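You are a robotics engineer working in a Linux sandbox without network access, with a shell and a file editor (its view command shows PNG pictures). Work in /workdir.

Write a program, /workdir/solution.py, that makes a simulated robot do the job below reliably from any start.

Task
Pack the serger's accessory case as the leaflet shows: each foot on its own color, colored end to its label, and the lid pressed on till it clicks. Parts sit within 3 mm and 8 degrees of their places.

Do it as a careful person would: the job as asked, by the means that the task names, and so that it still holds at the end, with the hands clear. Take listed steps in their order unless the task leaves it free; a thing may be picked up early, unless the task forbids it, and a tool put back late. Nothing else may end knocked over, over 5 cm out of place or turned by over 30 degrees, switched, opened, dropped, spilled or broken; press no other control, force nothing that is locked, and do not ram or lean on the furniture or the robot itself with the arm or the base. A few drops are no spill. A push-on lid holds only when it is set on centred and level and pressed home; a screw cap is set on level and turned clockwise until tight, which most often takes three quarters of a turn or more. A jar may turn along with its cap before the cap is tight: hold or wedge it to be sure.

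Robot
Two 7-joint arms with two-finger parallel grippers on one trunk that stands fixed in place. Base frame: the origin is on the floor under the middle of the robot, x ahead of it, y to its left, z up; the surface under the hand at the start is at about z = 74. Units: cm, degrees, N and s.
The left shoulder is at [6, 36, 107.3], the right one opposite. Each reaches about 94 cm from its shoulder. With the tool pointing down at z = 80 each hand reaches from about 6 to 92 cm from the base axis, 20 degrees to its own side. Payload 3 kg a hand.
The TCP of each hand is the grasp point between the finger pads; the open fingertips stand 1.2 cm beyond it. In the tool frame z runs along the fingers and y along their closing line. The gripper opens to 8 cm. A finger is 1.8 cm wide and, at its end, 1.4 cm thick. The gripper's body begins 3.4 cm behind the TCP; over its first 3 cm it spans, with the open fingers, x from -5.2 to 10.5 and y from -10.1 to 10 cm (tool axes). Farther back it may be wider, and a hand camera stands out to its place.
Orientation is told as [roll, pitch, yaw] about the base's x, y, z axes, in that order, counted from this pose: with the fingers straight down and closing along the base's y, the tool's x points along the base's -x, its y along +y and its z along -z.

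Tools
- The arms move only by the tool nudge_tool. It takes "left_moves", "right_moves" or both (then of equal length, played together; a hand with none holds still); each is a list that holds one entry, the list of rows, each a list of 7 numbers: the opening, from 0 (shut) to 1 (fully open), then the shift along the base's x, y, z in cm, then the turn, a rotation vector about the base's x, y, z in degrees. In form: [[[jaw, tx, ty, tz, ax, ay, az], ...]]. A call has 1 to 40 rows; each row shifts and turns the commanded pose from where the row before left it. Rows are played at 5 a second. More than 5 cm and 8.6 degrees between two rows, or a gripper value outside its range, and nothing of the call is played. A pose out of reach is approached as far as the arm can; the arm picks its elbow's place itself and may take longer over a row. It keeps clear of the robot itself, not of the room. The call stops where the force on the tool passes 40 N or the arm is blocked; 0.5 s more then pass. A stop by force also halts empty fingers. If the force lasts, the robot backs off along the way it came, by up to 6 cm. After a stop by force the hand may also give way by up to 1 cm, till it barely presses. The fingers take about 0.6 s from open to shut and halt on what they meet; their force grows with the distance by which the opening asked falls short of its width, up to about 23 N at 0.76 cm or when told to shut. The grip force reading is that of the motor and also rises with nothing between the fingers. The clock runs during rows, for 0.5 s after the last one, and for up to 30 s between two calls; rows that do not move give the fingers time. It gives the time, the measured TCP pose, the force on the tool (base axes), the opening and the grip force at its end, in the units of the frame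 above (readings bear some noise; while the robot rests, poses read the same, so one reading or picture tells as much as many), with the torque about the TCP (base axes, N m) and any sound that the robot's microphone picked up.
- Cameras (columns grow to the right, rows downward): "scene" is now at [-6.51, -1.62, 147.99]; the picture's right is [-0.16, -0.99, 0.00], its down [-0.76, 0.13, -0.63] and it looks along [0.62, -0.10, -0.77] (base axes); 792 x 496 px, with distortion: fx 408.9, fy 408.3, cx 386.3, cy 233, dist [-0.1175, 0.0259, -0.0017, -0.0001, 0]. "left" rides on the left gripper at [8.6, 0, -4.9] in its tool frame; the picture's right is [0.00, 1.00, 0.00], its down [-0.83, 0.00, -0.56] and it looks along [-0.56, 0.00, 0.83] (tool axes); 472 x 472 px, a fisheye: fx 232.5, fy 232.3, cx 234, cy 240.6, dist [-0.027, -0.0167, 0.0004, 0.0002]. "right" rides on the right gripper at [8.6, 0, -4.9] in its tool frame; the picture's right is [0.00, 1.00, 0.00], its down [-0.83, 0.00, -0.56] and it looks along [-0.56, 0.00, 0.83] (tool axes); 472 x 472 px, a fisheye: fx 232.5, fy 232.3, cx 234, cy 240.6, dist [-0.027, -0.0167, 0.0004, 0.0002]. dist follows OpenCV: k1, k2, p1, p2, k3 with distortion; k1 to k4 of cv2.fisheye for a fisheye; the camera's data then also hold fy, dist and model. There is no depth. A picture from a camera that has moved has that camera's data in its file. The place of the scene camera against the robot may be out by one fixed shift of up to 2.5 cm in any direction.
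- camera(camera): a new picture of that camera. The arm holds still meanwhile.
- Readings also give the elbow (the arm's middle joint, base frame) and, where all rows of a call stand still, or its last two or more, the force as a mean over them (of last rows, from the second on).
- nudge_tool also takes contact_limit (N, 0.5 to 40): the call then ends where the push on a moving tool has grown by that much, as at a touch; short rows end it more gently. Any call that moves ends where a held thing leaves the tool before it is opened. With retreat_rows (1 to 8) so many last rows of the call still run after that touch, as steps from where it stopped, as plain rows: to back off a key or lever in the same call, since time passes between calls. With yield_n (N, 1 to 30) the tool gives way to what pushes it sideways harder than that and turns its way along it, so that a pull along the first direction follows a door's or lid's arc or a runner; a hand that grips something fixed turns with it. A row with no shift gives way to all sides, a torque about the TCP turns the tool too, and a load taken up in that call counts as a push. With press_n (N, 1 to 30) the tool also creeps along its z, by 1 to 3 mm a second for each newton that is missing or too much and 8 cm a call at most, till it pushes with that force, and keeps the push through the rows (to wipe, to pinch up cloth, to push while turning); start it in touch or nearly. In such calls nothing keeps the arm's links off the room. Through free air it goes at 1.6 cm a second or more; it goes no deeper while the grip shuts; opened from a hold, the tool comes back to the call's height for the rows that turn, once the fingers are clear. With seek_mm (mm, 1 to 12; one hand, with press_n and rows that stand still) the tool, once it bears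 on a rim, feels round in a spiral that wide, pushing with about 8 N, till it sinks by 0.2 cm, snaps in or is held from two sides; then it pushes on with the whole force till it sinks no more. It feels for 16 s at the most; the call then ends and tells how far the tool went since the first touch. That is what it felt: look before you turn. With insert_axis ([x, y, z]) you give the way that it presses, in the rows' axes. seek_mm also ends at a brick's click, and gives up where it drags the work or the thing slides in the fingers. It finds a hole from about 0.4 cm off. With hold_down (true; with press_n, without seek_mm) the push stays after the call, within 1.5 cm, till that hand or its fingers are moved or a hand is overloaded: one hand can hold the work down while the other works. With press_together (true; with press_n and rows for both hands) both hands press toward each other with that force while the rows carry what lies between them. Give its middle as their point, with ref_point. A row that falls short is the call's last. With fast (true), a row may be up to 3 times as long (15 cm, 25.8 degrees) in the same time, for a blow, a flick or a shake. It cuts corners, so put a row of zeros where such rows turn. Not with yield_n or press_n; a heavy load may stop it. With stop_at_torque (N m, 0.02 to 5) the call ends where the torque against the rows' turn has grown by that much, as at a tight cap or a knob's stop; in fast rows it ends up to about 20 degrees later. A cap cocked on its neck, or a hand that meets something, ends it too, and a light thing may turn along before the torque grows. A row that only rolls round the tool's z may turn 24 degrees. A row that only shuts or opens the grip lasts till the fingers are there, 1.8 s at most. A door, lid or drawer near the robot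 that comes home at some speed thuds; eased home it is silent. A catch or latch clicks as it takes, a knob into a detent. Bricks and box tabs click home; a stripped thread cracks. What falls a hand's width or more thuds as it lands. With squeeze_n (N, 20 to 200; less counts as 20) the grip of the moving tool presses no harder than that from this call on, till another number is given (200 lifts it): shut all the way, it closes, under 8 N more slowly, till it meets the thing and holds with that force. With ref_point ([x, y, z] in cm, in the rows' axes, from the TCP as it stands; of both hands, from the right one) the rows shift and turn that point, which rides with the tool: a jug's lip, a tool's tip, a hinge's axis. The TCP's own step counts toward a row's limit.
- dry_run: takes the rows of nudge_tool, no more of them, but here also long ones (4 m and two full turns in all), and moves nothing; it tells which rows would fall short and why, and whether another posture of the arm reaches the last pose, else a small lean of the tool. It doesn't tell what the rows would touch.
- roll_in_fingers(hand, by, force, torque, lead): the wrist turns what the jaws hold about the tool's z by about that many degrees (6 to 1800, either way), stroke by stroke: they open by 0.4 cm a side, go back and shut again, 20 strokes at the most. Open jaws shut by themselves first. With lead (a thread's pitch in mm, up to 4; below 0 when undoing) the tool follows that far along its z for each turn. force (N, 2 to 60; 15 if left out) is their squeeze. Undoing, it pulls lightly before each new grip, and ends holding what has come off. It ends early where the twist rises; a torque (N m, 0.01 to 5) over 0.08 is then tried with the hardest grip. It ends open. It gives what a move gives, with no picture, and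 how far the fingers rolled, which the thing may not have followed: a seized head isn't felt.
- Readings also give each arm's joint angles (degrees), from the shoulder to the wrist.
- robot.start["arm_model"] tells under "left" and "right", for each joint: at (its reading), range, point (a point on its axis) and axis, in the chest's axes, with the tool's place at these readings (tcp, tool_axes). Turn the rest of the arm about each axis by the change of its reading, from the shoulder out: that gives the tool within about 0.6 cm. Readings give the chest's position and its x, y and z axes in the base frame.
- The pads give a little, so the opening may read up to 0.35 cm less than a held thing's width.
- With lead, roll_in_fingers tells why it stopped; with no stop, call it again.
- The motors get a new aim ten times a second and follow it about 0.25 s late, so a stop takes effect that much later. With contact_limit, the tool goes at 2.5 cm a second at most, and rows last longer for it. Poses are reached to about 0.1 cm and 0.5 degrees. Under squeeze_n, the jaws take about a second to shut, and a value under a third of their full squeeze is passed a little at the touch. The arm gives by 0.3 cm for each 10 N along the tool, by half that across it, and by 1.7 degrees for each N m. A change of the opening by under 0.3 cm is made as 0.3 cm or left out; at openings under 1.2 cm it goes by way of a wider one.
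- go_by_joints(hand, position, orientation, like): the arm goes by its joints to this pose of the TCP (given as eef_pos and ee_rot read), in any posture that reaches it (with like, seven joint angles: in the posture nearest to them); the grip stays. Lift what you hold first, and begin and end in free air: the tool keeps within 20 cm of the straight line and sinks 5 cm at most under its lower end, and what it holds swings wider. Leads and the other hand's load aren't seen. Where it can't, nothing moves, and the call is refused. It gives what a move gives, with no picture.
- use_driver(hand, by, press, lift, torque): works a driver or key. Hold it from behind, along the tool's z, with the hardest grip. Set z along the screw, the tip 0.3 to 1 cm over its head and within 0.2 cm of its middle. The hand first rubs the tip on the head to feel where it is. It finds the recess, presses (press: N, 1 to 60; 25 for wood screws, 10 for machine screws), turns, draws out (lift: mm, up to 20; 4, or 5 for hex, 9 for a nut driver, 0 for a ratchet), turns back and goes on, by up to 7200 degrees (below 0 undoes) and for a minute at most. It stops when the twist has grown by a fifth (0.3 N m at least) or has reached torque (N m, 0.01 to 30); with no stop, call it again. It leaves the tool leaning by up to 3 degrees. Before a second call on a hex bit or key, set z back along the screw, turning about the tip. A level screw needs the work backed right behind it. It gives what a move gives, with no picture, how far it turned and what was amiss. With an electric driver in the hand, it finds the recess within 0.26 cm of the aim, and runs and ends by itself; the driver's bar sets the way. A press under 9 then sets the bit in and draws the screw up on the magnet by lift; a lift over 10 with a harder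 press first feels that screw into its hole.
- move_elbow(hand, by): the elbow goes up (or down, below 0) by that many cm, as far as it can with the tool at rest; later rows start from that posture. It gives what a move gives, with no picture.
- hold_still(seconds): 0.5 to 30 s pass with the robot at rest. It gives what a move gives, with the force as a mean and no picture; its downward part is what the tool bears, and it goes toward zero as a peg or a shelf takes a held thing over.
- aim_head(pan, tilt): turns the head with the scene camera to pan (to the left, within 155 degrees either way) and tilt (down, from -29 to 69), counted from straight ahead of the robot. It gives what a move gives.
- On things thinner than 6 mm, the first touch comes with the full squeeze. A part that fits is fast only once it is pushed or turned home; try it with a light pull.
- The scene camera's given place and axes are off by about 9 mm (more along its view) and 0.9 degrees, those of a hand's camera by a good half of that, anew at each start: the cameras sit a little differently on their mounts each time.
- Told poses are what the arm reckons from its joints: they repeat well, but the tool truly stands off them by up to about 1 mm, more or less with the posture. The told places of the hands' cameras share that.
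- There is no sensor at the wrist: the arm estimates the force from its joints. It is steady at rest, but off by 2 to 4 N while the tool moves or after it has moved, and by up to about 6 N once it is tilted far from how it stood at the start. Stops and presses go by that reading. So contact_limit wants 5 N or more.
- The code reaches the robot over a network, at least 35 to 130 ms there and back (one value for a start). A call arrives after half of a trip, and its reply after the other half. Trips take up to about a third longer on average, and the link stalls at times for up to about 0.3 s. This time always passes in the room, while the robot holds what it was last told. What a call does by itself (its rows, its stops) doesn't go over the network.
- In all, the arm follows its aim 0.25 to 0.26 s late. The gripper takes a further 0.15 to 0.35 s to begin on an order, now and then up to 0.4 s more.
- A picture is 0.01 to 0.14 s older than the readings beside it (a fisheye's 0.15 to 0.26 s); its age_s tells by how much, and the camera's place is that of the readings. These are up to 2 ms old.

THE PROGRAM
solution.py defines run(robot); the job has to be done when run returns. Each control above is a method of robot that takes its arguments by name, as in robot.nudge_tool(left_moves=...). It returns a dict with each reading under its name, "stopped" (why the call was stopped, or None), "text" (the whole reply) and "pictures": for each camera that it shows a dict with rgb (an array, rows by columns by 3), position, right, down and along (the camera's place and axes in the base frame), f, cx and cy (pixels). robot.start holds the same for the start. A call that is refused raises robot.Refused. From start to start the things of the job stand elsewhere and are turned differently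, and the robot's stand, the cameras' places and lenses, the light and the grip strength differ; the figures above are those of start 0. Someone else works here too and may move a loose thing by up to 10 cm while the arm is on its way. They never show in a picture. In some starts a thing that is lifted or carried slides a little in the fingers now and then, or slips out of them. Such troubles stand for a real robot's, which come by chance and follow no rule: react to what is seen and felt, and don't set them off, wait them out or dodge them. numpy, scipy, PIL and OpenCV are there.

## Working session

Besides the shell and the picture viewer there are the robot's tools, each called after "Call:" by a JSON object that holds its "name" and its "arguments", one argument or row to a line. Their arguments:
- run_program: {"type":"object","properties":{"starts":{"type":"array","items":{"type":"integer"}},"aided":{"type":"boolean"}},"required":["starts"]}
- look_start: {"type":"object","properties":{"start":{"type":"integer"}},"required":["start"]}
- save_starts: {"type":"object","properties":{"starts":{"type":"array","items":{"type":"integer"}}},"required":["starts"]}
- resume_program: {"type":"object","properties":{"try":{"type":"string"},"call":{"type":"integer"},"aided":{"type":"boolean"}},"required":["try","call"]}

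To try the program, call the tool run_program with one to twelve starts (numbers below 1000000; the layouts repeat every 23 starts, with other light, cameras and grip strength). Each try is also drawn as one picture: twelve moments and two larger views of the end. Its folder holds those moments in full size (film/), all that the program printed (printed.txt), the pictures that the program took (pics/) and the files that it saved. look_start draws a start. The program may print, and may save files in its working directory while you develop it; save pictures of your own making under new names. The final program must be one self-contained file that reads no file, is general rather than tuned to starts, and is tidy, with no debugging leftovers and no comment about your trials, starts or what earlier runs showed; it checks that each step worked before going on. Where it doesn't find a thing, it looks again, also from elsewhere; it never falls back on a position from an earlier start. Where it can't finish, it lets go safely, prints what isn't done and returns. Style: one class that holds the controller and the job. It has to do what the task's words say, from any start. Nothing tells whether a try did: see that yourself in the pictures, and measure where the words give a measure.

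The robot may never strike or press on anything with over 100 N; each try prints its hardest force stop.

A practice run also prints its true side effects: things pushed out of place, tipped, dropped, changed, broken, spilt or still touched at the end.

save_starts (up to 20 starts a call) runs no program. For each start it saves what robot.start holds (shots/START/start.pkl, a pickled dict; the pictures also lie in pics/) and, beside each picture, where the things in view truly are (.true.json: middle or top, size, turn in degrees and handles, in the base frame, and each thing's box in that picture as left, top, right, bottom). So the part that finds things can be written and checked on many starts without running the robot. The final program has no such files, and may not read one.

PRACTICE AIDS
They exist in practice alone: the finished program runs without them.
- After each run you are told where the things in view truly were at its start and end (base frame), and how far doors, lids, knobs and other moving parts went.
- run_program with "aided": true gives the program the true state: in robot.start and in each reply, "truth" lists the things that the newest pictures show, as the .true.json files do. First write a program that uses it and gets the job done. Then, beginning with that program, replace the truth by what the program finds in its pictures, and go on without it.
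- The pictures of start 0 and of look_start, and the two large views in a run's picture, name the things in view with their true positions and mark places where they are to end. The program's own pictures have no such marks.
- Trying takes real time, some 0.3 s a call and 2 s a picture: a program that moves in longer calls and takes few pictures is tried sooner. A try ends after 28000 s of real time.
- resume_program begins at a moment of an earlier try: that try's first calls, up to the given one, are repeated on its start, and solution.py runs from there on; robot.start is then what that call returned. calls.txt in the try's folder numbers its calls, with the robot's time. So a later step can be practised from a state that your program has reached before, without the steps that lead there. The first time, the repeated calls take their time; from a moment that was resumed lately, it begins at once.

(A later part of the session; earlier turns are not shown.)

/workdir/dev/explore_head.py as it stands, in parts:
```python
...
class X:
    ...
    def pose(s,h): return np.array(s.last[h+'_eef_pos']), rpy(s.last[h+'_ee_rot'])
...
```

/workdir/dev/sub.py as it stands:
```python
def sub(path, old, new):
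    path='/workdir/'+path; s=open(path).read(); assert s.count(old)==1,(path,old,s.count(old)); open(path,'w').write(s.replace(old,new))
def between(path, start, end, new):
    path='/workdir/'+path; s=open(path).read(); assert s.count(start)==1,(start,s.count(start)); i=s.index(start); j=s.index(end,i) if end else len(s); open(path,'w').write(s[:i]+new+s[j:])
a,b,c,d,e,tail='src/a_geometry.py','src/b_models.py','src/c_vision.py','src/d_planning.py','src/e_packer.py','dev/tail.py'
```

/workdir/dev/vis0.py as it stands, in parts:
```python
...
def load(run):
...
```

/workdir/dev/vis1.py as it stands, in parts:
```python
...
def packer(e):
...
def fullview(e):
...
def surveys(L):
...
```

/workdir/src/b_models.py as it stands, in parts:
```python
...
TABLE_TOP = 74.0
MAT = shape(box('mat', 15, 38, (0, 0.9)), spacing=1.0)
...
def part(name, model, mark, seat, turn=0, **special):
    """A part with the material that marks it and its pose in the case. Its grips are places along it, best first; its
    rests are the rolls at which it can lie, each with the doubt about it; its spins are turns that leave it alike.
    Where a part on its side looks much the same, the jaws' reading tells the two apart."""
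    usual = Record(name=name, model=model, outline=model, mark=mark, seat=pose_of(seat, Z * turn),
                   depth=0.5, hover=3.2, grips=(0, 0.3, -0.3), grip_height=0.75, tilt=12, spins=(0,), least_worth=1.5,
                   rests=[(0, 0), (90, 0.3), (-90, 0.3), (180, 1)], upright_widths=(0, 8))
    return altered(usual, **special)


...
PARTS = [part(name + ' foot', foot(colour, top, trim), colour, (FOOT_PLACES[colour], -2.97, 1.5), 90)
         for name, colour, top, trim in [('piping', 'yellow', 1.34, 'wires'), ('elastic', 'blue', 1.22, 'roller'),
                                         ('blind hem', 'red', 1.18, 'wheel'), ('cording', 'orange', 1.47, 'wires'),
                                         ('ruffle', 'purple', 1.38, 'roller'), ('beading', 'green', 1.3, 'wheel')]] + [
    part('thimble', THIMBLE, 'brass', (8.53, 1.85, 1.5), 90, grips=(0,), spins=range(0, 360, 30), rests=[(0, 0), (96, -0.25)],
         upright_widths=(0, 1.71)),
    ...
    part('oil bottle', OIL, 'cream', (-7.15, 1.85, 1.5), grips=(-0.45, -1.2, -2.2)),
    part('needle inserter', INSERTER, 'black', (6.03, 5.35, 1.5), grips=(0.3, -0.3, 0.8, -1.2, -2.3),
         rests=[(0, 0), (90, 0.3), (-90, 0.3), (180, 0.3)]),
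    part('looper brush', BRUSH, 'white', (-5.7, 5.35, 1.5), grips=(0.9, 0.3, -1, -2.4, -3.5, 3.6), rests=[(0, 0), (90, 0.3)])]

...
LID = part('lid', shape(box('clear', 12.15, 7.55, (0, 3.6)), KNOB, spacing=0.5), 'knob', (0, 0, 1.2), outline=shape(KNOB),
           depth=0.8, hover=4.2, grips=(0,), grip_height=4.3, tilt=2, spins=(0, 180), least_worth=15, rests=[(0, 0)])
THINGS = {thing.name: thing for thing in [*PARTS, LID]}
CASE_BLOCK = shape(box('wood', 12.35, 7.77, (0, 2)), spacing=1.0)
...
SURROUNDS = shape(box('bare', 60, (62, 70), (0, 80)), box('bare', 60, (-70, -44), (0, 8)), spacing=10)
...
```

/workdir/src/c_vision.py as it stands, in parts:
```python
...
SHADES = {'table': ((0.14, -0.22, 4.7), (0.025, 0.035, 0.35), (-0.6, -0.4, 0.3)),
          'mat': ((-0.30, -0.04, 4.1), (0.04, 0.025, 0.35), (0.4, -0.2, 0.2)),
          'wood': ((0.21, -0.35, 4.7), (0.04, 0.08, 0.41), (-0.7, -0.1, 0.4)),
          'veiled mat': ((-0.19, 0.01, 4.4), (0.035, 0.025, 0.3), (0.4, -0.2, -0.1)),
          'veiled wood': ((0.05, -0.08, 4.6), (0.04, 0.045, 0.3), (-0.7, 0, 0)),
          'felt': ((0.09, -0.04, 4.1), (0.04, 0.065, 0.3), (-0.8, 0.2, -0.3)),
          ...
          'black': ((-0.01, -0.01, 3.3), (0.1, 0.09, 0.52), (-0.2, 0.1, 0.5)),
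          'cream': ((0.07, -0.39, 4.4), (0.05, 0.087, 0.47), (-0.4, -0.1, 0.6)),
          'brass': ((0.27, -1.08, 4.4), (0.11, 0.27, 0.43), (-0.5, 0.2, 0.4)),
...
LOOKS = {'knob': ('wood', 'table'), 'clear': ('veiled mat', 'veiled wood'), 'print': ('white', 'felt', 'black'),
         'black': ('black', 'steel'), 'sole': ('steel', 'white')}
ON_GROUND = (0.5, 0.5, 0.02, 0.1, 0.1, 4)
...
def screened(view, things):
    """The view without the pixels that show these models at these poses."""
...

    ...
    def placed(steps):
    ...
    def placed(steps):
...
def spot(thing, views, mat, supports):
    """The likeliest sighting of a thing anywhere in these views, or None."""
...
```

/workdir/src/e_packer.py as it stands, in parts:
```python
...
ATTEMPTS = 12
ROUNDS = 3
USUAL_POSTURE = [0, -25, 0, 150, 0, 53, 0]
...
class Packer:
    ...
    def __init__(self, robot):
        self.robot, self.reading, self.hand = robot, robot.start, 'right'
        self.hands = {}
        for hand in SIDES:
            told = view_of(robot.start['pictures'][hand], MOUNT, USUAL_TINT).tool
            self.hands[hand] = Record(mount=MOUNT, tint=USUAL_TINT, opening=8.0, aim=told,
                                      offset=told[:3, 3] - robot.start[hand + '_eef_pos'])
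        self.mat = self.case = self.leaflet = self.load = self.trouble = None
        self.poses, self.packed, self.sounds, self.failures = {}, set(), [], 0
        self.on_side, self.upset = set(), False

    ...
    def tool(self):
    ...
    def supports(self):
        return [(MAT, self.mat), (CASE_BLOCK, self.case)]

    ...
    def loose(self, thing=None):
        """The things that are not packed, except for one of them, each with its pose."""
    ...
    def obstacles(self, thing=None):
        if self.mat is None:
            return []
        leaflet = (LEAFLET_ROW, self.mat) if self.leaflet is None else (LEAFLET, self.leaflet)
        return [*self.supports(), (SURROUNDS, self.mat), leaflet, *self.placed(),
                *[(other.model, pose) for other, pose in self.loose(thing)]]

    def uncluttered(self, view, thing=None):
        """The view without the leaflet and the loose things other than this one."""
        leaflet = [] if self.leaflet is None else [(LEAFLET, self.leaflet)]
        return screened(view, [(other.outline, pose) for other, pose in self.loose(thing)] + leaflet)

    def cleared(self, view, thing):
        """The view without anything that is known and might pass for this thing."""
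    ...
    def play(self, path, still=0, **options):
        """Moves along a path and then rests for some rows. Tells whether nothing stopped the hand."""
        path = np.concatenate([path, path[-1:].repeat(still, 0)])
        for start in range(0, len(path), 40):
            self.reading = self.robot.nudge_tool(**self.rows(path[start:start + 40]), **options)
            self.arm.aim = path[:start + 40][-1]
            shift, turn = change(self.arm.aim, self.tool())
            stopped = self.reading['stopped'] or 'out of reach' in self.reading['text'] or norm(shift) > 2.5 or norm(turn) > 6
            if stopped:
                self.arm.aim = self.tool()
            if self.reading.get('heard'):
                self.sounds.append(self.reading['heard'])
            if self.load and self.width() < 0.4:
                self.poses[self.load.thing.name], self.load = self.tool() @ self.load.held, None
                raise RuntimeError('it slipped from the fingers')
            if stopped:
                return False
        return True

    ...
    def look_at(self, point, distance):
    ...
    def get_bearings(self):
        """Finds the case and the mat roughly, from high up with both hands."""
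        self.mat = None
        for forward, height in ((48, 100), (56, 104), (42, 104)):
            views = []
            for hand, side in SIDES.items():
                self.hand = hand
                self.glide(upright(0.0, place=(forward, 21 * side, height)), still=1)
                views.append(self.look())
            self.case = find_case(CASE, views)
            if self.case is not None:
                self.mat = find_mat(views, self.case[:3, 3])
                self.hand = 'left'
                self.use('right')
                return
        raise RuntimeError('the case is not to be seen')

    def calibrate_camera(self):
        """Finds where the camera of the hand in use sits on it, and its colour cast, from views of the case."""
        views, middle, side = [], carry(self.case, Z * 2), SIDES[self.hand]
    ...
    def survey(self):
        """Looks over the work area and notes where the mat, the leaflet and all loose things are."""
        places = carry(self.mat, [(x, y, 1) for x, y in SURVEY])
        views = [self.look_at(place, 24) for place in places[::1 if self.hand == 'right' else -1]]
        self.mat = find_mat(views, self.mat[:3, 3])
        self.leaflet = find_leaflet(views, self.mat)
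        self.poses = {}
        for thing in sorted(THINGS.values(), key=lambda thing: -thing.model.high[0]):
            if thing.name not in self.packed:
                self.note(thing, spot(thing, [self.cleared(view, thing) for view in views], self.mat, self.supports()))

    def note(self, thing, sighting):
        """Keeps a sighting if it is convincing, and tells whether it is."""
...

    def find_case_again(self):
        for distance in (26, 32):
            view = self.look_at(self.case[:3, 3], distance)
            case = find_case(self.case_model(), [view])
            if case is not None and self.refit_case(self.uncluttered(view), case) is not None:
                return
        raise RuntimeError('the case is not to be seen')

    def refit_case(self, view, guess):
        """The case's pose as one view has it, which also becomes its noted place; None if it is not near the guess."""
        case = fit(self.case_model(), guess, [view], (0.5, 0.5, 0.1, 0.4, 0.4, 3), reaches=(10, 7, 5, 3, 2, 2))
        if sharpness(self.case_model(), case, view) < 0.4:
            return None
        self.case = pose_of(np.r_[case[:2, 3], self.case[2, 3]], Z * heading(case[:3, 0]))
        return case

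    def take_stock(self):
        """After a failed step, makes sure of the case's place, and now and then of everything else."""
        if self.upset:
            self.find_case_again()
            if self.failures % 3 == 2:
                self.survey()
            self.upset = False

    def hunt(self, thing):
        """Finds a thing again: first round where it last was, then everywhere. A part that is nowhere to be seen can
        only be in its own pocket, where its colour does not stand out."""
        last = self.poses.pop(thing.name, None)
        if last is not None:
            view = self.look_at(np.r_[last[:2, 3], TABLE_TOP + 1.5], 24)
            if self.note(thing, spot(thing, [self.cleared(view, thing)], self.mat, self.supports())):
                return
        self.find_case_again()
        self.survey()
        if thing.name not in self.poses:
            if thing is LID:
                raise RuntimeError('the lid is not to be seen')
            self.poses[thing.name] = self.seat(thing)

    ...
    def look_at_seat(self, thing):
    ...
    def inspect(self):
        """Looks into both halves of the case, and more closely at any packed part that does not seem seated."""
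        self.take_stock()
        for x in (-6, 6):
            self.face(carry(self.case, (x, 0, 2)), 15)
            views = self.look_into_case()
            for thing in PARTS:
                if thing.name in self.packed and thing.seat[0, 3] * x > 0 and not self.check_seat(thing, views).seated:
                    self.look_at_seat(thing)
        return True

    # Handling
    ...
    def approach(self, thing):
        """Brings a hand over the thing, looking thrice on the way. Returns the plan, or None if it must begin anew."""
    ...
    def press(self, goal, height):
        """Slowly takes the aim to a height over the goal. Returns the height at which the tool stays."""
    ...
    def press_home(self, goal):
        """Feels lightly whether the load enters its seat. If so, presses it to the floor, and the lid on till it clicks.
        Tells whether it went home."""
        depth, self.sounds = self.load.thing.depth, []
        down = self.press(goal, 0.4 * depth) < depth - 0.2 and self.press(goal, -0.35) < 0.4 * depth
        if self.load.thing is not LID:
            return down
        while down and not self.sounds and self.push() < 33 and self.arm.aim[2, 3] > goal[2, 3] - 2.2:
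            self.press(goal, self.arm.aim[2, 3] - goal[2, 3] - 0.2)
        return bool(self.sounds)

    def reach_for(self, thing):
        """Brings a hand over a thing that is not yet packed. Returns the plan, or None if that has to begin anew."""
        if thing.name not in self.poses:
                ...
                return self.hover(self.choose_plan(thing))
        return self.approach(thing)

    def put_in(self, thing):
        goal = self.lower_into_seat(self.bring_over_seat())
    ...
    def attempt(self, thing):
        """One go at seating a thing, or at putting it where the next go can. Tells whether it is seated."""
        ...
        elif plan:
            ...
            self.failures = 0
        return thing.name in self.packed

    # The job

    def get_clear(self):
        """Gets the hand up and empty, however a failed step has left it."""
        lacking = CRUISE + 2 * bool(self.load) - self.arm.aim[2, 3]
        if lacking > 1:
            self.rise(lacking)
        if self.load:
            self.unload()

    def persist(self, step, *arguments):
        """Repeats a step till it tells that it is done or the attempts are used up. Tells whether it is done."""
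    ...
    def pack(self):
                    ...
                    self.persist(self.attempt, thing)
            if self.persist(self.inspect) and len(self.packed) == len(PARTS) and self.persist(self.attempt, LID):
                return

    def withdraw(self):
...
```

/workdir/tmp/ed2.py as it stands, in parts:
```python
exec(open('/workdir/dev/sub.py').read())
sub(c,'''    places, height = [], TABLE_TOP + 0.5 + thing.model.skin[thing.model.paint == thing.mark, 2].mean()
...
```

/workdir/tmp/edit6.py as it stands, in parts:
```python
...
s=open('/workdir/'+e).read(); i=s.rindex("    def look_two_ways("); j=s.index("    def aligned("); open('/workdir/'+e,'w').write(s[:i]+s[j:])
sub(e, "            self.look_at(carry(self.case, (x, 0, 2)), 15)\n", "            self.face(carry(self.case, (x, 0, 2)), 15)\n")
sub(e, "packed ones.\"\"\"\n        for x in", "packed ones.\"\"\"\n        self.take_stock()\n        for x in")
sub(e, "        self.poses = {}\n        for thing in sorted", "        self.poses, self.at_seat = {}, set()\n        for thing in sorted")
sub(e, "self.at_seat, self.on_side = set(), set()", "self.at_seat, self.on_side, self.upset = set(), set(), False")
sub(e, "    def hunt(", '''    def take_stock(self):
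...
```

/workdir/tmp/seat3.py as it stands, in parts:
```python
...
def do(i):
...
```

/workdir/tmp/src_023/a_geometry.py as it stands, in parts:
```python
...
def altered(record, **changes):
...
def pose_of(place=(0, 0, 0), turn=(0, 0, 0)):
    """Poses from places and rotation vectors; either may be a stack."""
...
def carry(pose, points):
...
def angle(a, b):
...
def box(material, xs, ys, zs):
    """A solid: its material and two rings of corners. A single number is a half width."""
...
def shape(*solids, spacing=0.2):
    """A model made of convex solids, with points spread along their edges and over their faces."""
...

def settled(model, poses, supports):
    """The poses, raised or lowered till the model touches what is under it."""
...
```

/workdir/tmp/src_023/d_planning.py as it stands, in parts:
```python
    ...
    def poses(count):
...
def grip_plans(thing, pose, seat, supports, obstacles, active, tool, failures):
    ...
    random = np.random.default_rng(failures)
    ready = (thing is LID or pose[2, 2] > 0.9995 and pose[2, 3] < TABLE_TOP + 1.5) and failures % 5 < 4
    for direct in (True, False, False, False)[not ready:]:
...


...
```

```bash
cd /workdir && cat > tmp/ed3.py <<'EOF'
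exec(open('/workdir/dev/sub.py').read())
# models
sub(b,'''    Where a part on its side looks much the same, the jaws' reading tells the two apart."""
    usual = Record(name=name, model=model, outline=model, mark=mark, seat=pose_of(seat, Z * turn),
                   depth=0.5, hover=3.2, grips=(0, 0.3, -0.3), grip_height=0.75, tilt=12, spins=(0,), least_worth=1.5,
''','''    Where a part on its side looks much the same, the jaws' reading tells the two apart. Pressed into its seat, it may
    stand proud by a little."""
    usual = Record(name=name, model=model, outline=model, mark=mark, seat=pose_of(seat, Z * turn), depth=0.5, proud=0.2,
                   hover=3.2, grips=(0, 0.3, -0.3), grip_height=0.75, tilt=12, spins=(0,), least_worth=1.2,
''')
sub(b,'''grips=(0.9, 0.3, -1, -2.4, -3.5, 3.6), rests=[(0, 0), (90, 0.3)])]''','''grips=(0.9, 0.3, -1, -2.4, -3.5, 3.6), proud=0.12,
         rests=[(0, 0), (90, 0.3)])]''')
sub(b,'''           depth=0.8, hover=4.2, grips=(0,), grip_height=4.3, tilt=2, spins=(0, 180), least_worth=15, rests=[(0, 0)])''',
'''           depth=0.8, proud=0.32, hover=4.2, grips=(0,), grip_height=4.3, tilt=3, spins=(0, 180), least_worth=15,
           rests=[(0, 0)])''')
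sub(a,'''def settled(model''','''def is_low(pose):
    """Whether a thing lies on the table or the mat, rather than on the case or in the air."""
    return pose[2, 3] < TABLE_TOP + 1.5


def settled(model''')
sub(d,'''(thing is LID or pose[2, 2] > 0.9995 and pose[2, 3] < TABLE_TOP + 1.5) and failures''','''(thing is LID or pose[2, 2] > 0.9995) and is_low(pose) and failures''')
sub(e,"ROUNDS = 3","ROUNDS = 4")
sub(e,"self.mat = self.case = self.leaflet = self.load = self.trouble = None","self.mat = self.case = self.leaflet = self.load = self.dropped = self.trouble = None")
sub(e,"return [(MAT, self.mat), (CASE_BLOCK, self.case)]","return [(MAT, self.mat), (CASE_BLOCK, self.case), *self.placed()]")
sub(e,'''        return [*self.supports(), (SURROUNDS, self.mat), leaflet, *self.placed(),
                *[(other.model, pose) for other, pose in self.loose(thing)]]''','''        return [*self.supports(), (SURROUNDS, self.mat), leaflet, *[(other.model, pose) for other, pose in self.loose(thing)]]''')
sub(e,'''                self.poses[self.load.thing.name], self.load = self.tool() @ self.load.held, None
                raise RuntimeError('it slipped''','''                self.dropped = self.load.thing
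                self.poses[self.dropped.name], self.load = self.tool() @ self.load.held, None
                raise RuntimeError('it slipped''')
sub(e,'''                self.note(thing, spot(thing, [self.cleared(view, thing) for view in views], self.mat, self.supports()))

''','''                self.find(thing, views)

    def find(self, thing, views):
        """Notes where these views show a thing, and tells whether they do. An upturned foot may show only its sole."""
        views = [self.cleared(view, thing) for view in views]
        guises = [thing] + [altered(thing, mark='sole', rests=thing.rests[-1:])] * ('sole' in thing.model.paint)
        return any(self.note(thing, spot(guise, views, self.mat, self.supports())) for guise in guises)

''')
sub(e,'''    def find_case_again(self):
        for distance''','''    def find_case_again(self):
        """Looks for the case. While something hides it, its noted place stands."""
        for distance''')
sub(e,'''                return
        raise RuntimeError('the case is not to be seen')

    def refit_case''','''                return

    def refit_case''')
between(e,'''        last = self.poses.pop(thing.name, None)
        if last is not None''','''        self.find_case_again()
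        self.survey()''','''        last, self.dropped = self.poses.pop(thing.name, None), None
        if last is not None and self.find(thing, [self.look_at(np.r_[last[:2, 3], TABLE_TOP + 1.5], 24)]):
            return
''')
sub(e,'''        self.take_stock()
        for x in (-6, 6):''','''        for x in (-6, 6):''')
sub(e,'''                    self.look_at_seat(thing)
        return True
''','''                    self.look_at_seat(thing)
''')
sub(e,"self.press(goal, -0.35) < 0.4 * depth","self.press(goal, -0.35) < self.load.thing.proud")
sub(e,'''        return self.approach(thing)

    def put_in''','''        return self.hunt(thing) if thing is self.dropped else self.approach(thing)

    def put_in''')
sub(e,'''        return thing.name in self.packed

    # The job
''','''        return thing.name in self.packed

    def close(self):
        """One go at the lid, after a look at the parts unless it may be lying on them. Tells whether that is over,
        which it also is if a part has to be seated first."""
        self.take_stock()
        if LID.name in self.poses and is_low(self.poses[LID.name]):
            self.inspect()
        return len(self.packed) < len(PARTS) or self.attempt(LID)

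    # The job
''')
sub(e,'''            if self.persist(self.inspect) and len(self.packed) == len(PARTS) and self.persist(self.attempt, LID):
                return
''','''            self.persist(self.close)
            if LID.name in self.packed:
                return
''')
EOF
python3 tmp/ed3.py; cat tmp/bench_a.txt
```

```text
019_start12
   piping foot w 4.0 err [ 0.2  -0.11  0.12] dyaw -3.0 tilt 7/0
   lidd 31.5 [6.0]; looph 10.5 [1.7]; needr 11.1 [2.0]; oil e 11.3 [-1.9]; neede 9.8; pipit 4.0; elast 4.2; blint 4.1; cordt 3.8; rufft 3.1; beadt 4.0; thime 3.0 [-1.3]; SOLE 0.0 sharp 0.09 at [ 74. -37.] (62s)
019_start13
   lidd 26.0 [2.8]; looph 10.9 [0.1]; needr 8.7 [1.9]; oil e 8.8 [-2.0]; neede 10.5; pipit 4.3 [-1.1]; elast 4.0; blint 4.7; cordt 4.8 [-2.6]; rufft 4.5; beadt 4.0; thime 2.1 [-3.3]; SOLE -1.7 sharp 0.28 at [ 55. -29.] (70s)
019_start14
   lid w 29.3 err [-0.31 -0.2  -0.01] dyaw 0.5 tilt 0/0
   lidd 29.3; looph 10.8 [-1.4]; needr 10.5 [1.7]; oil e 10.5 [-2.9]; neede 9.9; pipit 2.9 [-0.1]; elast 4.8; blint 4.0; cordt 5.1 [-2.0]; rufft 4.6; beadt 3.9; thime 2.9 [-0.2]; SOLE -1.0 sharp 0.17 at [ 36. -34.] (61s)
019_start15
   elastic foot w 5.2 err [0.09 0.06 0.2 ] dyaw 2.5 tilt 12/29
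   thimble w 2.7 err [-0.32  0.32  0.01] dyaw 0.0 tilt 0/0
   lidd 28.2 [10.3]; looph 11.2 [-0.6]; needr 8.3 [3.0]; oil e 11.6 [-3.1]; neede 10.6; pipit 4.7 [-0.4]; elast 5.2; blint 4.4; cordt 5.0 [-2.3]; rufft 4.5; beadt 3.8; thime 2.7; SOLE -1.1 sharp 0.40 at [ 77. -27.] (61s)
019_start16
   oil bottle w 9.8 err [ 0.04 -0.13  0.21] dyaw -0.2 tilt 36/30
   piping foot w 3.6 err [-0.11 -0.14  0.19] dyaw 4.3 tilt 9/18
   elastic foot w 5.4 err [ 0.12 -0.05  0.29] dyaw 3.4 tilt 7/0
   lidd 27.6 [6.2]; looph 11.2 [-0.6]; needr 10.4 [2.3]; oil e 9.8; neede 11.0; pipit 3.6; elast 5.4; blint 3.0; cordt 4.7 [-2.1]; rufft 5.1; beadt 4.5; thime 2.5 [-1.4]; SOLE -1.1 sharp 0.10 at [ 62. -29.] (56s)
019_start17
   piping foot w 3.5 err [-0.06  0.37  0.  ] dyaw -4.8 tilt 0/0
   elastic foot w 4.5 err [ 0.09 -0.09  0.25] dyaw 7.2 tilt 13/20
   thimble w 2.1 err [0.04 0.34 0.01] dyaw 0.0 tilt 0/0
   lidd 29.2 [4.2]; looph 10.3 [0.1]; needr 10.4 [1.7]; oil e 8.5 [-0.7]; neede 10.6; pipit 3.5; elast 4.5; blint 3.6; cordt 4.0; rufft 3.9; beadt 2.8; thime 2.1; SOLE -0.7 sharp 0.34 at [ 59. -32.] (65s)
019_start18
   needle inserter w 5.6 err [-0.11  0.13 -0.02] dyaw -0.2 tilt 180/0
   lidd 25.1 [5.8]; looph 10.1 [2.2]; needr 5.6; oil e 8.6 [-1.4]; neede 11.1; pipit 3.8 [-2.2]; elast 5.2; blint 3.1; cordt 4.5 [-1.9]; rufft 5.2; beadt 4.7; thime 2.6 [-1.0]; SOLE 1.0 sharp 0.13 at [ 63. -33.] (62s)
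019_start21
   elastic foot w 4.6 err [ 0.1  -0.    0.35] dyaw 2.4 tilt 7/13
   cording foot w 4.0 err [ 0.11 -0.04  0.28] dyaw 3.5 tilt 8/17
   thimble w 2.1 err [-0.59  0.01  0.01] dyaw 0.0 tilt 0/0
   lidd 30.3 [7.6]; looph 10.4 [3.3]; needr 10.0 [1.1]; oil e 10.6 [-1.2]; neede 10.6; pipit 4.1 [-0.9]; elast 4.6; blint 3.7; cordt 4.0; rufft 4.9; beadt 4.5; thime 2.1; SOLE -0.6 sharp 0.21 at [ 51. -38.] (69s)
019_start22
   needle inserter w 6.7 err [-0.37 -0.17  0.05] dyaw 0.3 tilt 171/9
   elastic foot w 4.2 err [ 0.37  0.   -0.01] dyaw -0.2 tilt 0/0
   beading foot w 3.8 err [ 0.03 -0.25  0.3 ] dyaw -1.2 tilt 6/15
   lidd 31.0 [7.1]; looph 10.2 [-0.5]; needr 6.7; oil e 10.2 [-2.1]; neede 10.7; pipit 3.7 [-0.6]; elast 4.2; blint 3.6; cordt 4.2 [-3.4]; rufft 5.3; beadt 3.8; thime 2.3; SOLE -0.4 sharp 0.38 at [ 49. -34.] (60s)
019_start9
   lidd 27.5 [4.0]; looph 10.8 [-1.3]; needr 8.0 [1.3]; oil e 10.7 [-2.8]; neede 8.1; pipit 2.6 [-0.5]; elast 5.0; blint 3.8; cordt 4.0 [-1.7]; rufft 4.7; beadt 4.5; thime 2.9 [-1.7]; SOLE -1.6 sharp 0.29 at [ 35. -42.] (71s)
021_start46
   lidd 29.9 [4.2]; looph 9.9 [1.1]; needr 8.4 [1.2]; oil e 9.3 [-3.1]; neede 8.3; pipit 3.0 [-0.3]; elast 5.6 [-0.3]; blint 4.8; cordt 4.6 [-1.5]; rufft 5.8; beadt 4.3; thime 2.8 [-0.5]; SOLE -0.5 sharp 0.23 at [ 50. -34.] (73s)
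021_start47
   ruffle foot w 4.6 err [0.09 0.07 0.24] dyaw -2.7 tilt 9/18
   lidd 28.3 [3.3]; looph 10.5 [-0.4]; needr 9.3 [1.0]; oil e 11.9 [-2.3]; neede 10.8; pipit 2.2 [-1.8]; elast 4.1 [0.5]; blint 3.9; cordt 4.1 [-2.3]; rufft 4.6; beadt 4.6; thime 2.4 [-1.4]; SOLE -1.5 sharp 0.10 at [ 61. -29.] (69s)
021_start48
   needle inserter w 10.0 err [0.11 0.09 0.21] dyaw -0.3 tilt 19/27
   lidd 28.9 [7.8]; looph 11.8 [-2.0]; needr 10.0; oil e 10.2 [-3.2]; neede 8.8; pipit 3.6 [-1.4]; elast 3.9 [-0.7]; blint 4.1; cordt 4.7 [-3.2]; rufft 5.0; beadt 4.7; thime 2.3 [-0.4]; SOLE 0.6 sharp 0.10 at [ 65. -33.] (59s)
021_start51
   blind hem foot w 4.3 err [-0.16  0.09  0.18] dyaw 5.4 tilt 26/20
   lidd 28.6 [7.3]; looph 12.2 [-0.2]; needr 9.8 [3.3]; oil e 12.1 [-1.4]; neede 10.6; pipit 3.2 [-1.1]; elast 4.9; blint 4.3; cordt 4.3 [-1.6]; rufft 5.0; beadt 4.7; thime 2.6 [-3.1]; SOLE -1.1 sharp 0.21 at [ 80. -33.] (72s)
021_start52
   piping foot w 4.3 err [-0.07  0.2   0.19] dyaw -1.4 tilt 10/0
   lidd 28.3 [6.5]; looph 9.7 [0.3]; needr 7.7 [4.2]; oil e 8.3 [-2.5]; neede 7.0; pipit 4.3; elast 5.1; blint 4.4; cordt 4.6 [-1.9]; rufft 4.7; beadt 4.2; thime 2.8; SOLE 1.0 sharp 0.21 at [ 82. -17.] (54s)
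021_start54
   needle inserter w 8.7 err [-0.11 -0.17  0.13] dyaw 0.4 tilt 6/13
   blind hem foot w 2.8 err [ 0.15 -0.15  0.21] dyaw 3.7 tilt 9/21
   beading foot w 4.2 err [ 0.05 -0.07  0.2 ] dyaw 4.2 tilt 9/15
   lidd 31.2 [5.4]; looph 11.2 [0.0]; needr 8.7; oil e 9.8 [-2.2]; neede 9.0; pipit 3.2 [-0.8]; elast 4.4; blint 2.8; cordt 4.6 [-3.3]; rufft 4.2; beadt 4.2; thime 2.2 [-0.8]; SOLE -0.6 sharp 0.16 at [69. 40.] (57s)
021_start56
   cording foot w 4.3 err [ 0.07 -0.05  0.17] dyaw -1.7 tilt 9/0
   lidd 30.2 [5.8]; looph 10.6 [0.1]; needr 9.7 [1.0]; oil e 12.4 [-1.7]; neede 11.0; pipit 2.7 [-0.9]; elast 4.9 [0.9]; blint 3.9; cordt 4.3; rufft 4.4; beadt 4.2; thime 2.4; SOLE -1.9 sharp 0.15 at [ 83. -34.] (68s)
021_start57
   cording foot w 5.4 err [-0.05 -0.06  0.26] dyaw -0.5 tilt 9/0
   thimble w 2.6 err [ 0.33 -0.12 -0.01] dyaw 0.0 tilt 0/0
   lidd 31.5 [7.8]; looph 11.6 [-0.1]; needr 8.7 [1.2]; oil e 10.5 [-1.0]; neede 10.4; pipit 4.1 [-0.4]; elast 4.9 [0.3]; blint 4.6; cordt 5.4; rufft 5.0; beadt 4.2; thime 2.6; SOLE -0.1 sharp 0.24 at [ 66. -42.] (67s)
021_start65
   oil bottle w 9.8 err [-0.12 -0.16  0.17] dyaw -1.8 tilt 8/0
   blind hem foot w 3.9 err [-0.02 -0.36  0.04] dyaw 0.0 tilt 90/90
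   lidd 28.9 [8.7]; looph 11.7 [1.6]; needr 9.1 [4.3]; oil e 9.8; neede 9.8; pipit 4.2 [-0.6]; elast 4.7 [1.0]; blint 3.9; cordt 4.5 [-2.1]; rufft 4.7; beadt 4.1; thime 2.6 [-1.0]; SOLE 0.1 sharp 0.24 at [ 81. -18.] (66s)
```

```bash
cd /workdir && sed -n '/021_start66/,$p' tmp/bench_a.txt; cat > tmp/v3.py <<'EOF'
exec(open('/workdir/dev/bench.py').read().split("def do(")[0])
SHADES['sheen']=((-0.01, 0.05, 4.1), (0.04, 0.04, 0.3),(-0.5,-0.4,0.6))
def do(run):
    L=load(run); s=surveys(L)[0]; e=L[s[-1]+1]; p=packer(e); th=THINGS['needle inserter']; out=[run]
    views=[fullview(L[i]) for i in s]; T={t['name']:t for i in s for t in L[i]['truth']}
    vs=[p.cleared(v,th) for v in views]
    for look in (('black',),('black','sheen'),('black','steel')):
        LOOKS['black']=look
        g=spot(th,vs,p.mat,p.supports())
        big=shape(box('x',th.model.high[0]+.5,th.model.high[1]+.5,(-.3,th.model.high[2]+.5)),spacing=5)
        h=spot(th,[screened(v,[(big,g.pose)]) for v in vs],p.mat,p.supports())
        out.append('%.1f t%.0f [%s]'%(g.worth,angle(g.pose[:3,2],Z),h and '%.1f at %s'%(h.worth,carry(inv(p.mat),h.pose[:3,3]).round())))
    return '  '.join(out)
with Pool(2) as P:
    for r in P.imap(do,['021_start52','021_start65','021_start51','019_start15','019_start18','019_start22','023_start50','023_start58']): print(r,flush=True)
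EOF
OMP_NUM_THREADS=1 python3 tmp/v3.py
```

```text
021_start66
   elastic foot w 4.2 err [0.1  0.09 0.26] dyaw 5.0 tilt 2/21
   lidd 29.0 [10.1]; looph 11.2 [-0.3]; needr 7.8 [1.5]; oil e 10.4 [-2.8]; neede 9.9; pipit 3.7 [-0.5]; elast 4.2; blint 3.9; cordt 4.3 [-2.2]; rufft 5.4; beadt 4.0; thime 2.9 [-2.5]; SOLE -1.2 sharp 0.19 at [ 67. -34.] (68s)
023_start49
   cording foot w 4.5 err [ 0.19  0.26 -0.03] dyaw -4.7 tilt 0/0
   lidd 27.7 [11.9]; looph 9.8 [-0.3]; needr 7.9 [4.6]; oil e 11.2 [-5.4]; neede 10.7; pipit 3.7 [-0.2]; elast 4.2; blint 4.6; cordt 4.5; rufft 4.6; beadt 4.6; thime 2.6; SOLE 1.5 sharp 0.40 at [ 64. -46.] (58s)
023_start50
   lidd 31.6 [8.0]; looph 10.5 [0.1]; needr 8.6 [0.5]; oil e 7.6 [-2.8]; neede 10.2; pipit 2.8 [-1.3]; elast 4.7; blint 4.6; cordt 4.4 [-1.7]; rufft 5.5; beadt 2.6; thime 3.0; SOLE -1.6 sharp 0.12 at [ 36. -35.] (67s)
023_start53
   elastic foot w 4.7 err [-0.02 -0.26 -0.14] dyaw 0.4 tilt 16/23
   ruffle foot w 4.1 err [-0.09  0.14 -0.05] dyaw -4.5 tilt 25/20
   beading foot w 4.2 err [-0.17 -0.1   0.25] dyaw 0.7 tilt 7/0
   lidd 27.8 [4.9]; looph 11.4 [0.7]; needr 8.7 [2.5]; oil e 12.6 [-1.9]; neede 9.3; pipit 4.2 [-1.1]; elast 4.7; blint 4.6; cordt 4.3 [-3.2]; rufft 4.1; beadt 4.2; thime 2.9; SOLE -1.1 sharp 0.19 at [ 83. -28.] (65s)
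023_start55
   lidd 27.7 [11.3]; looph 10.3 [-1.6]; needr 8.5 [0.9]; oil e 9.4 [-1.8]; neede 8.2; pipit 3.7 [-1.3]; elast 4.9; blint 4.0; cordt 3.4 [-2.1]; rufft 4.6; beadt 4.3; thime 3.0 [-0.7]; SOLE -1.5 sharp 0.21 at [ 35. -42.] (69s)
023_start58
   lidd 32.4 [7.8]; looph 10.5 [-1.3]; needr 9.4 [2.0]; oil e 11.7 [-0.4]; neede 10.2; pipit 4.1 [-1.1]; elast 4.2; blint 3.9; cordt 3.8; rufft 3.5; beadt 3.8; thime 2.9 [-2.6]; SOLE 0.5 sharp 0.35 at [ 75. -40.] (64s)
023_start59
   ruffle foot w 4.9 err [0.11 0.18 0.01] dyaw 5.4 tilt 21/14
   lidd 26.9 [8.4]; looph 11.0 [0.6]; needr 9.3 [1.3]; oil e 10.6 [-2.4]; neede 10.5; pipit 4.4 [-0.4]; elast 4.3; blint 4.3; cordt 4.2 [-2.3]; rufft 4.9; beadt 3.8; thime 2.4; SOLE 0.0 sharp 0.17 at [ 63. -37.] (65s)
023_start61
   piping foot w 4.4 err [-0.17  0.37  0.  ] dyaw -7.7 tilt 0/0
   elastic foot w 4.9 err [-0.18 -0.05  0.17] dyaw 5.7 tilt 16/29
   lidd 27.6 [8.9]; looph 12.0 [-2.4]; needr 10.0 [2.6]; oil e 11.7 [-4.5]; neede 10.7; pipit 4.4; elast 4.9; blint 4.1; cordt 5.0 [-3.3]; rufft 4.6; beadt 3.9; thime 2.5 [-1.5]; SOLE -1.6 sharp 0.10 at [ 60. -14.] (65s)
023_start68
   needle inserter w 7.5 err [-0.15 -0.02  0.3 ] dyaw 0.6 tilt 164/9
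   elastic foot w 4.4 err [ 0.38  0.04 -0.01] dyaw -0.6 tilt 0/0
   beading foot w 4.1 err [ 0.06 -0.11  0.33] dyaw -1.5 tilt 6/15
   lidd 31.1 [5.3]; looph 9.9 [-0.3]; needr 7.5; oil e 10.9 [-1.2]; neede 10.5; pipit 4.1 [-0.6]; elast 4.4; blint 3.6; cordt 4.6 [-3.4]; rufft 5.0; beadt 4.1; thime 2.7 [-1.7]; SOLE -0.2 sharp 0.27 at [ 49. -34.] (64s)
021_start52  5.9 t0 [-0.2 at [  8. -27.   1.]]  7.5 t0 [0.6 at [  8. -27.   2.]]  7.0 t0 [3.9 at [ 15. -20.   2.]]
021_start65  8.5 t4 [-3.4 at [ -6. -21.   2.]]  8.8 t3 [0.9 at [ 15. -23.   2.]]  8.8 t3 [3.9 at [ 14. -23.   2.]]
021_start51  8.4 t11 [0.8 at [ 14. -26.   2.]]  9.7 t11 [4.5 at [ 14. -26.   2.]]  9.2 t11 [3.7 at [ 13. -27.   2.]]
019_start15  6.7 t0 [0.3 at [ 12. -30.   2.]]  8.3 t0 [2.9 at [ 13. -29.   2.]]  7.6 t0 [2.5 at [ 12. -30.   2.]]
019_start18  5.1 t180 [-0.9 at [  6. -20.   2.]]  5.6 t180 [0.2 at [ -6. -28.   1.]]  5.3 t180 [3.8 at [-13. -33.   2.]]
019_start22  6.1 t170 [-1.3 at [-7. 38.  3.]]  6.5 t169 [0.6 at [-15. -29.   2.]]  6.5 t172 [1.1 at [-16. -30.   1.]]
023_start50  -1.5 t0 [None]  8.4 t0 [-1.8 at [-12. -31.   2.]]  5.9 t0 [-0.5 at [-42. -26.  -0.]]
023_start58  4.8 t0 [-2.0 at [-0. -4.  6.]]  9.7 t0 [1.2 at [  3. -30.   1.]]  6.8 t0 [1.8 at [  4. -28.   1.]]
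```

```bash
cd /workdir && cat > tmp/ed4.py <<'EOF'
exec(open('/workdir/dev/sub.py').read())
sub(c,"""          'cream': (""","""          'sheen': ((-0.01, 0.05, 4.1), (0.04, 0.04, 0.3), (-0.5, -0.4, 0.6)),
          'cream': (""")
sub(c,"'black': ('black', 'steel')","'black': ('black', 'sheen')")
sub(e,"[(other.outline, pose) for other, pose in self.loose(thing)] + leaflet","[(other.model, pose) for other, pose in self.loose(thing)] + leaflet")
sub(b,"""grips=(0.3, -0.3, 0.8, -1.2, -2.3),
""","""grips=(0.3, -0.3, 0.8, -1.2, -2.3), least_worth=2.5,
""")
sub(b,"""         rests=[(0, 0), (90, 0.3)])]""","""         least_worth=2.5, rests=[(0, 0), (90, 0.3)])]""")
EOF
python3 tmp/ed4.py; OMP_NUM_THREADS=1 timeout 570 python3 dev/bench2.py --inserter --lid --brush
```

```text
multiprocessing.pool.RemoteTraceback: 
"""
Traceback (most recent call last):
  File "/workdir/dev/bench2.py", line 21, in do
    ok1=p.sight(th,[va]); x1=err(th,p.poses[th.name],ta)
  File "/workdir/src/e_packer.py", line 279, in sight
    sighting = locate(altered(thing, rests=[(thing.rests[1][0], 0)]) if thing.name in self.on_side else thing,
                                                                                      ^^^^^^^^^^^^
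AttributeError: 'Packer' object has no attribute 'on_side'
"""

The above exception was the direct cause of the following exception:

Traceback (most recent call last):
  File "/workdir/dev/bench2.py", line 30, in <module>
    for r,rows in p.imap(do,runs):
                  ~~~~~~^^^^^^^^^
AttributeError: 'Packer' object has no attribute 'on_side'
```

```bash
cd /workdir && sed -i 's/set(e\[.packed.\]); return p/set(e["packed"]); p.on_side=set(); return p/' dev/vis1.py && OMP_NUM_THREADS=1 timeout 575 python3 dev/bench2.py --inserter --lid --brush | cut -c1-220
```

```text
start14 410 looper brush ok True True moved False w [10.3  8.8] | err [-0.34  0.05 -0.07] dyaw -0.1 tilt 0/0 | err [-0.34  0.05 -0.07] dyaw -0.1 tilt 0/0
start16 485 lid ok True True moved False w [31.9 34.1] | err [ 0.07 -0.03  0.  ] dyaw 0.4 tilt 0/0 | err [-0.48  0.03  0.01] dyaw 0.5 tilt 0/0
start17 492 needle inserter ok False False moved False w [] | err [-2.73  3.25  7.66] dyaw -47.0 tilt 8/0 | err [-2.73  3.25  7.66] dyaw -47.0 tilt 8/0
start18 529 looper brush ok True True moved False w [10.   8.5] | err [-1.63 -0.06 -0.08] dyaw 0.1 tilt 0/0 | err [-0.96 -0.07 -0.08] dyaw -0.0 tilt 0/0
start22 330 needle inserter ok False False moved False w [] | err [-3.61 -7.34  0.55] dyaw 15.5 tilt 170/0 | err [-3.61 -7.34  0.55] dyaw 15.5 tilt 170/0
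start48 307 needle inserter ok True True moved False w [11.2 11.4] | err [-0.04  0.14 -0.09] dyaw -1.8 tilt 25/27 | err [0.05 0.13 0.07] dyaw -1.1 tilt 21/27
start54 664 lid ok True True moved False w [32.6 33.5] | err [-0.13 -0.13 -0.01] dyaw 0.6 tilt 0/0 | err [-0.31  0.12 -0.01] dyaw 0.3 tilt 0/0
start54 680 lid ok False False moved False w [14.1] | err [-6.87  0.39  3.74] dyaw 4.9 tilt 0/7 | err [-6.87  0.39  3.74] dyaw 4.9 tilt 0/7
start49 548 needle inserter ok False False moved False w [] | err [9.15 3.28 6.23] dyaw 5.4 tilt 0/0 | err [9.15 3.28 6.23] dyaw 5.4 tilt 0/0
start49 644 lid ok False False moved False ONCASE w [14.5] | err [-3.8  -2.05  3.38] dyaw 4.0 tilt 0/9 | err [-3.8  -2.05  3.38] dyaw 4.0 tilt 0/9
start50 1110 needle inserter ok False False moved False w [] | err [ 37.85 -16.39   0.91] dyaw 40.2 tilt 25/0 | err [ 37.85 -16.39   0.91] dyaw 40.2 tilt 25/0
start50 1258 needle inserter ok False False moved False w [] | err [ 37.88 -16.38   1.01] dyaw 40.3 tilt 25/0 | err [ 37.88 -16.38   1.01] dyaw 40.3 tilt 25/0
start50 2188 needle inserter ok False False moved False w [] | err [ 37.77 -16.71   0.95] dyaw 40.7 tilt 25/0 | err [ 37.77 -16.71   0.95] dyaw 40.7 tilt 25/0
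start50 2373 needle inserter ok False False moved False w [] | err [ 37.72 -16.85   0.94] dyaw 40.7 tilt 25/0 | err [ 37.72 -16.85   0.94] dyaw 40.7 tilt 25/0
start50 3043 needle inserter ok False False moved False w [] | err [ 37.71 -16.7    1.  ] dyaw 40.7 tilt 25/0 | err [ 37.71 -16.7    1.  ] dyaw 40.7 tilt 25/0
start50 3200 needle inserter ok False False moved False w [] | err [ 37.72 -16.58   0.89] dyaw 40.6 tilt 25/0 | err [ 37.72 -16.58   0.89] dyaw 40.6 tilt 25/0
start58 965 looper brush ok True True moved False w [9.6 8.2] | err [ 1.94 -0.16  1.6 ] dyaw 0.0 tilt 16/90 | err [ 1.65 -0.11  1.12] dyaw 0.0 tilt 12/90
start58 1040 looper brush ok False False moved False w [] | err [-2.09  5.05  5.19] dyaw 0.5 tilt 48/0 | err [-2.09  5.05  5.19] dyaw 0.5 tilt 48/0
start59 450 looper brush ok False False moved False w [] | err [-0.81  3.97  6.08] dyaw -52.4 tilt 10/0 | err [-0.81  3.97  6.08] dyaw -52.4 tilt 10/0
start59 570 lid ok True True moved False ONCASE w [17.4 17.3] | err [-7.29  7.61  3.66] dyaw -66.8 tilt 10/9 | err [-7.24 -5.    3.11] dyaw 33.4 tilt 10/9
needle inserter  58 mean [-0.01 -0.01 -0.01  0.05  0.14  9.71] sd [0.09 0.07 0.04 0.5  0.8  0.92] minw 7.0
looper brush     51 mean [-0.04 -0.   -0.08  0.05  0.03  9.82] sd [0.16 0.1  0.02 0.4  0.15 1.36] minw 5.9
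lid              22 mean [-0.04  0.01 -0.02  0.09  0.01 33.45] sd [0.15 0.09 0.02 0.55 0.05 0.63] minw 32.3
```

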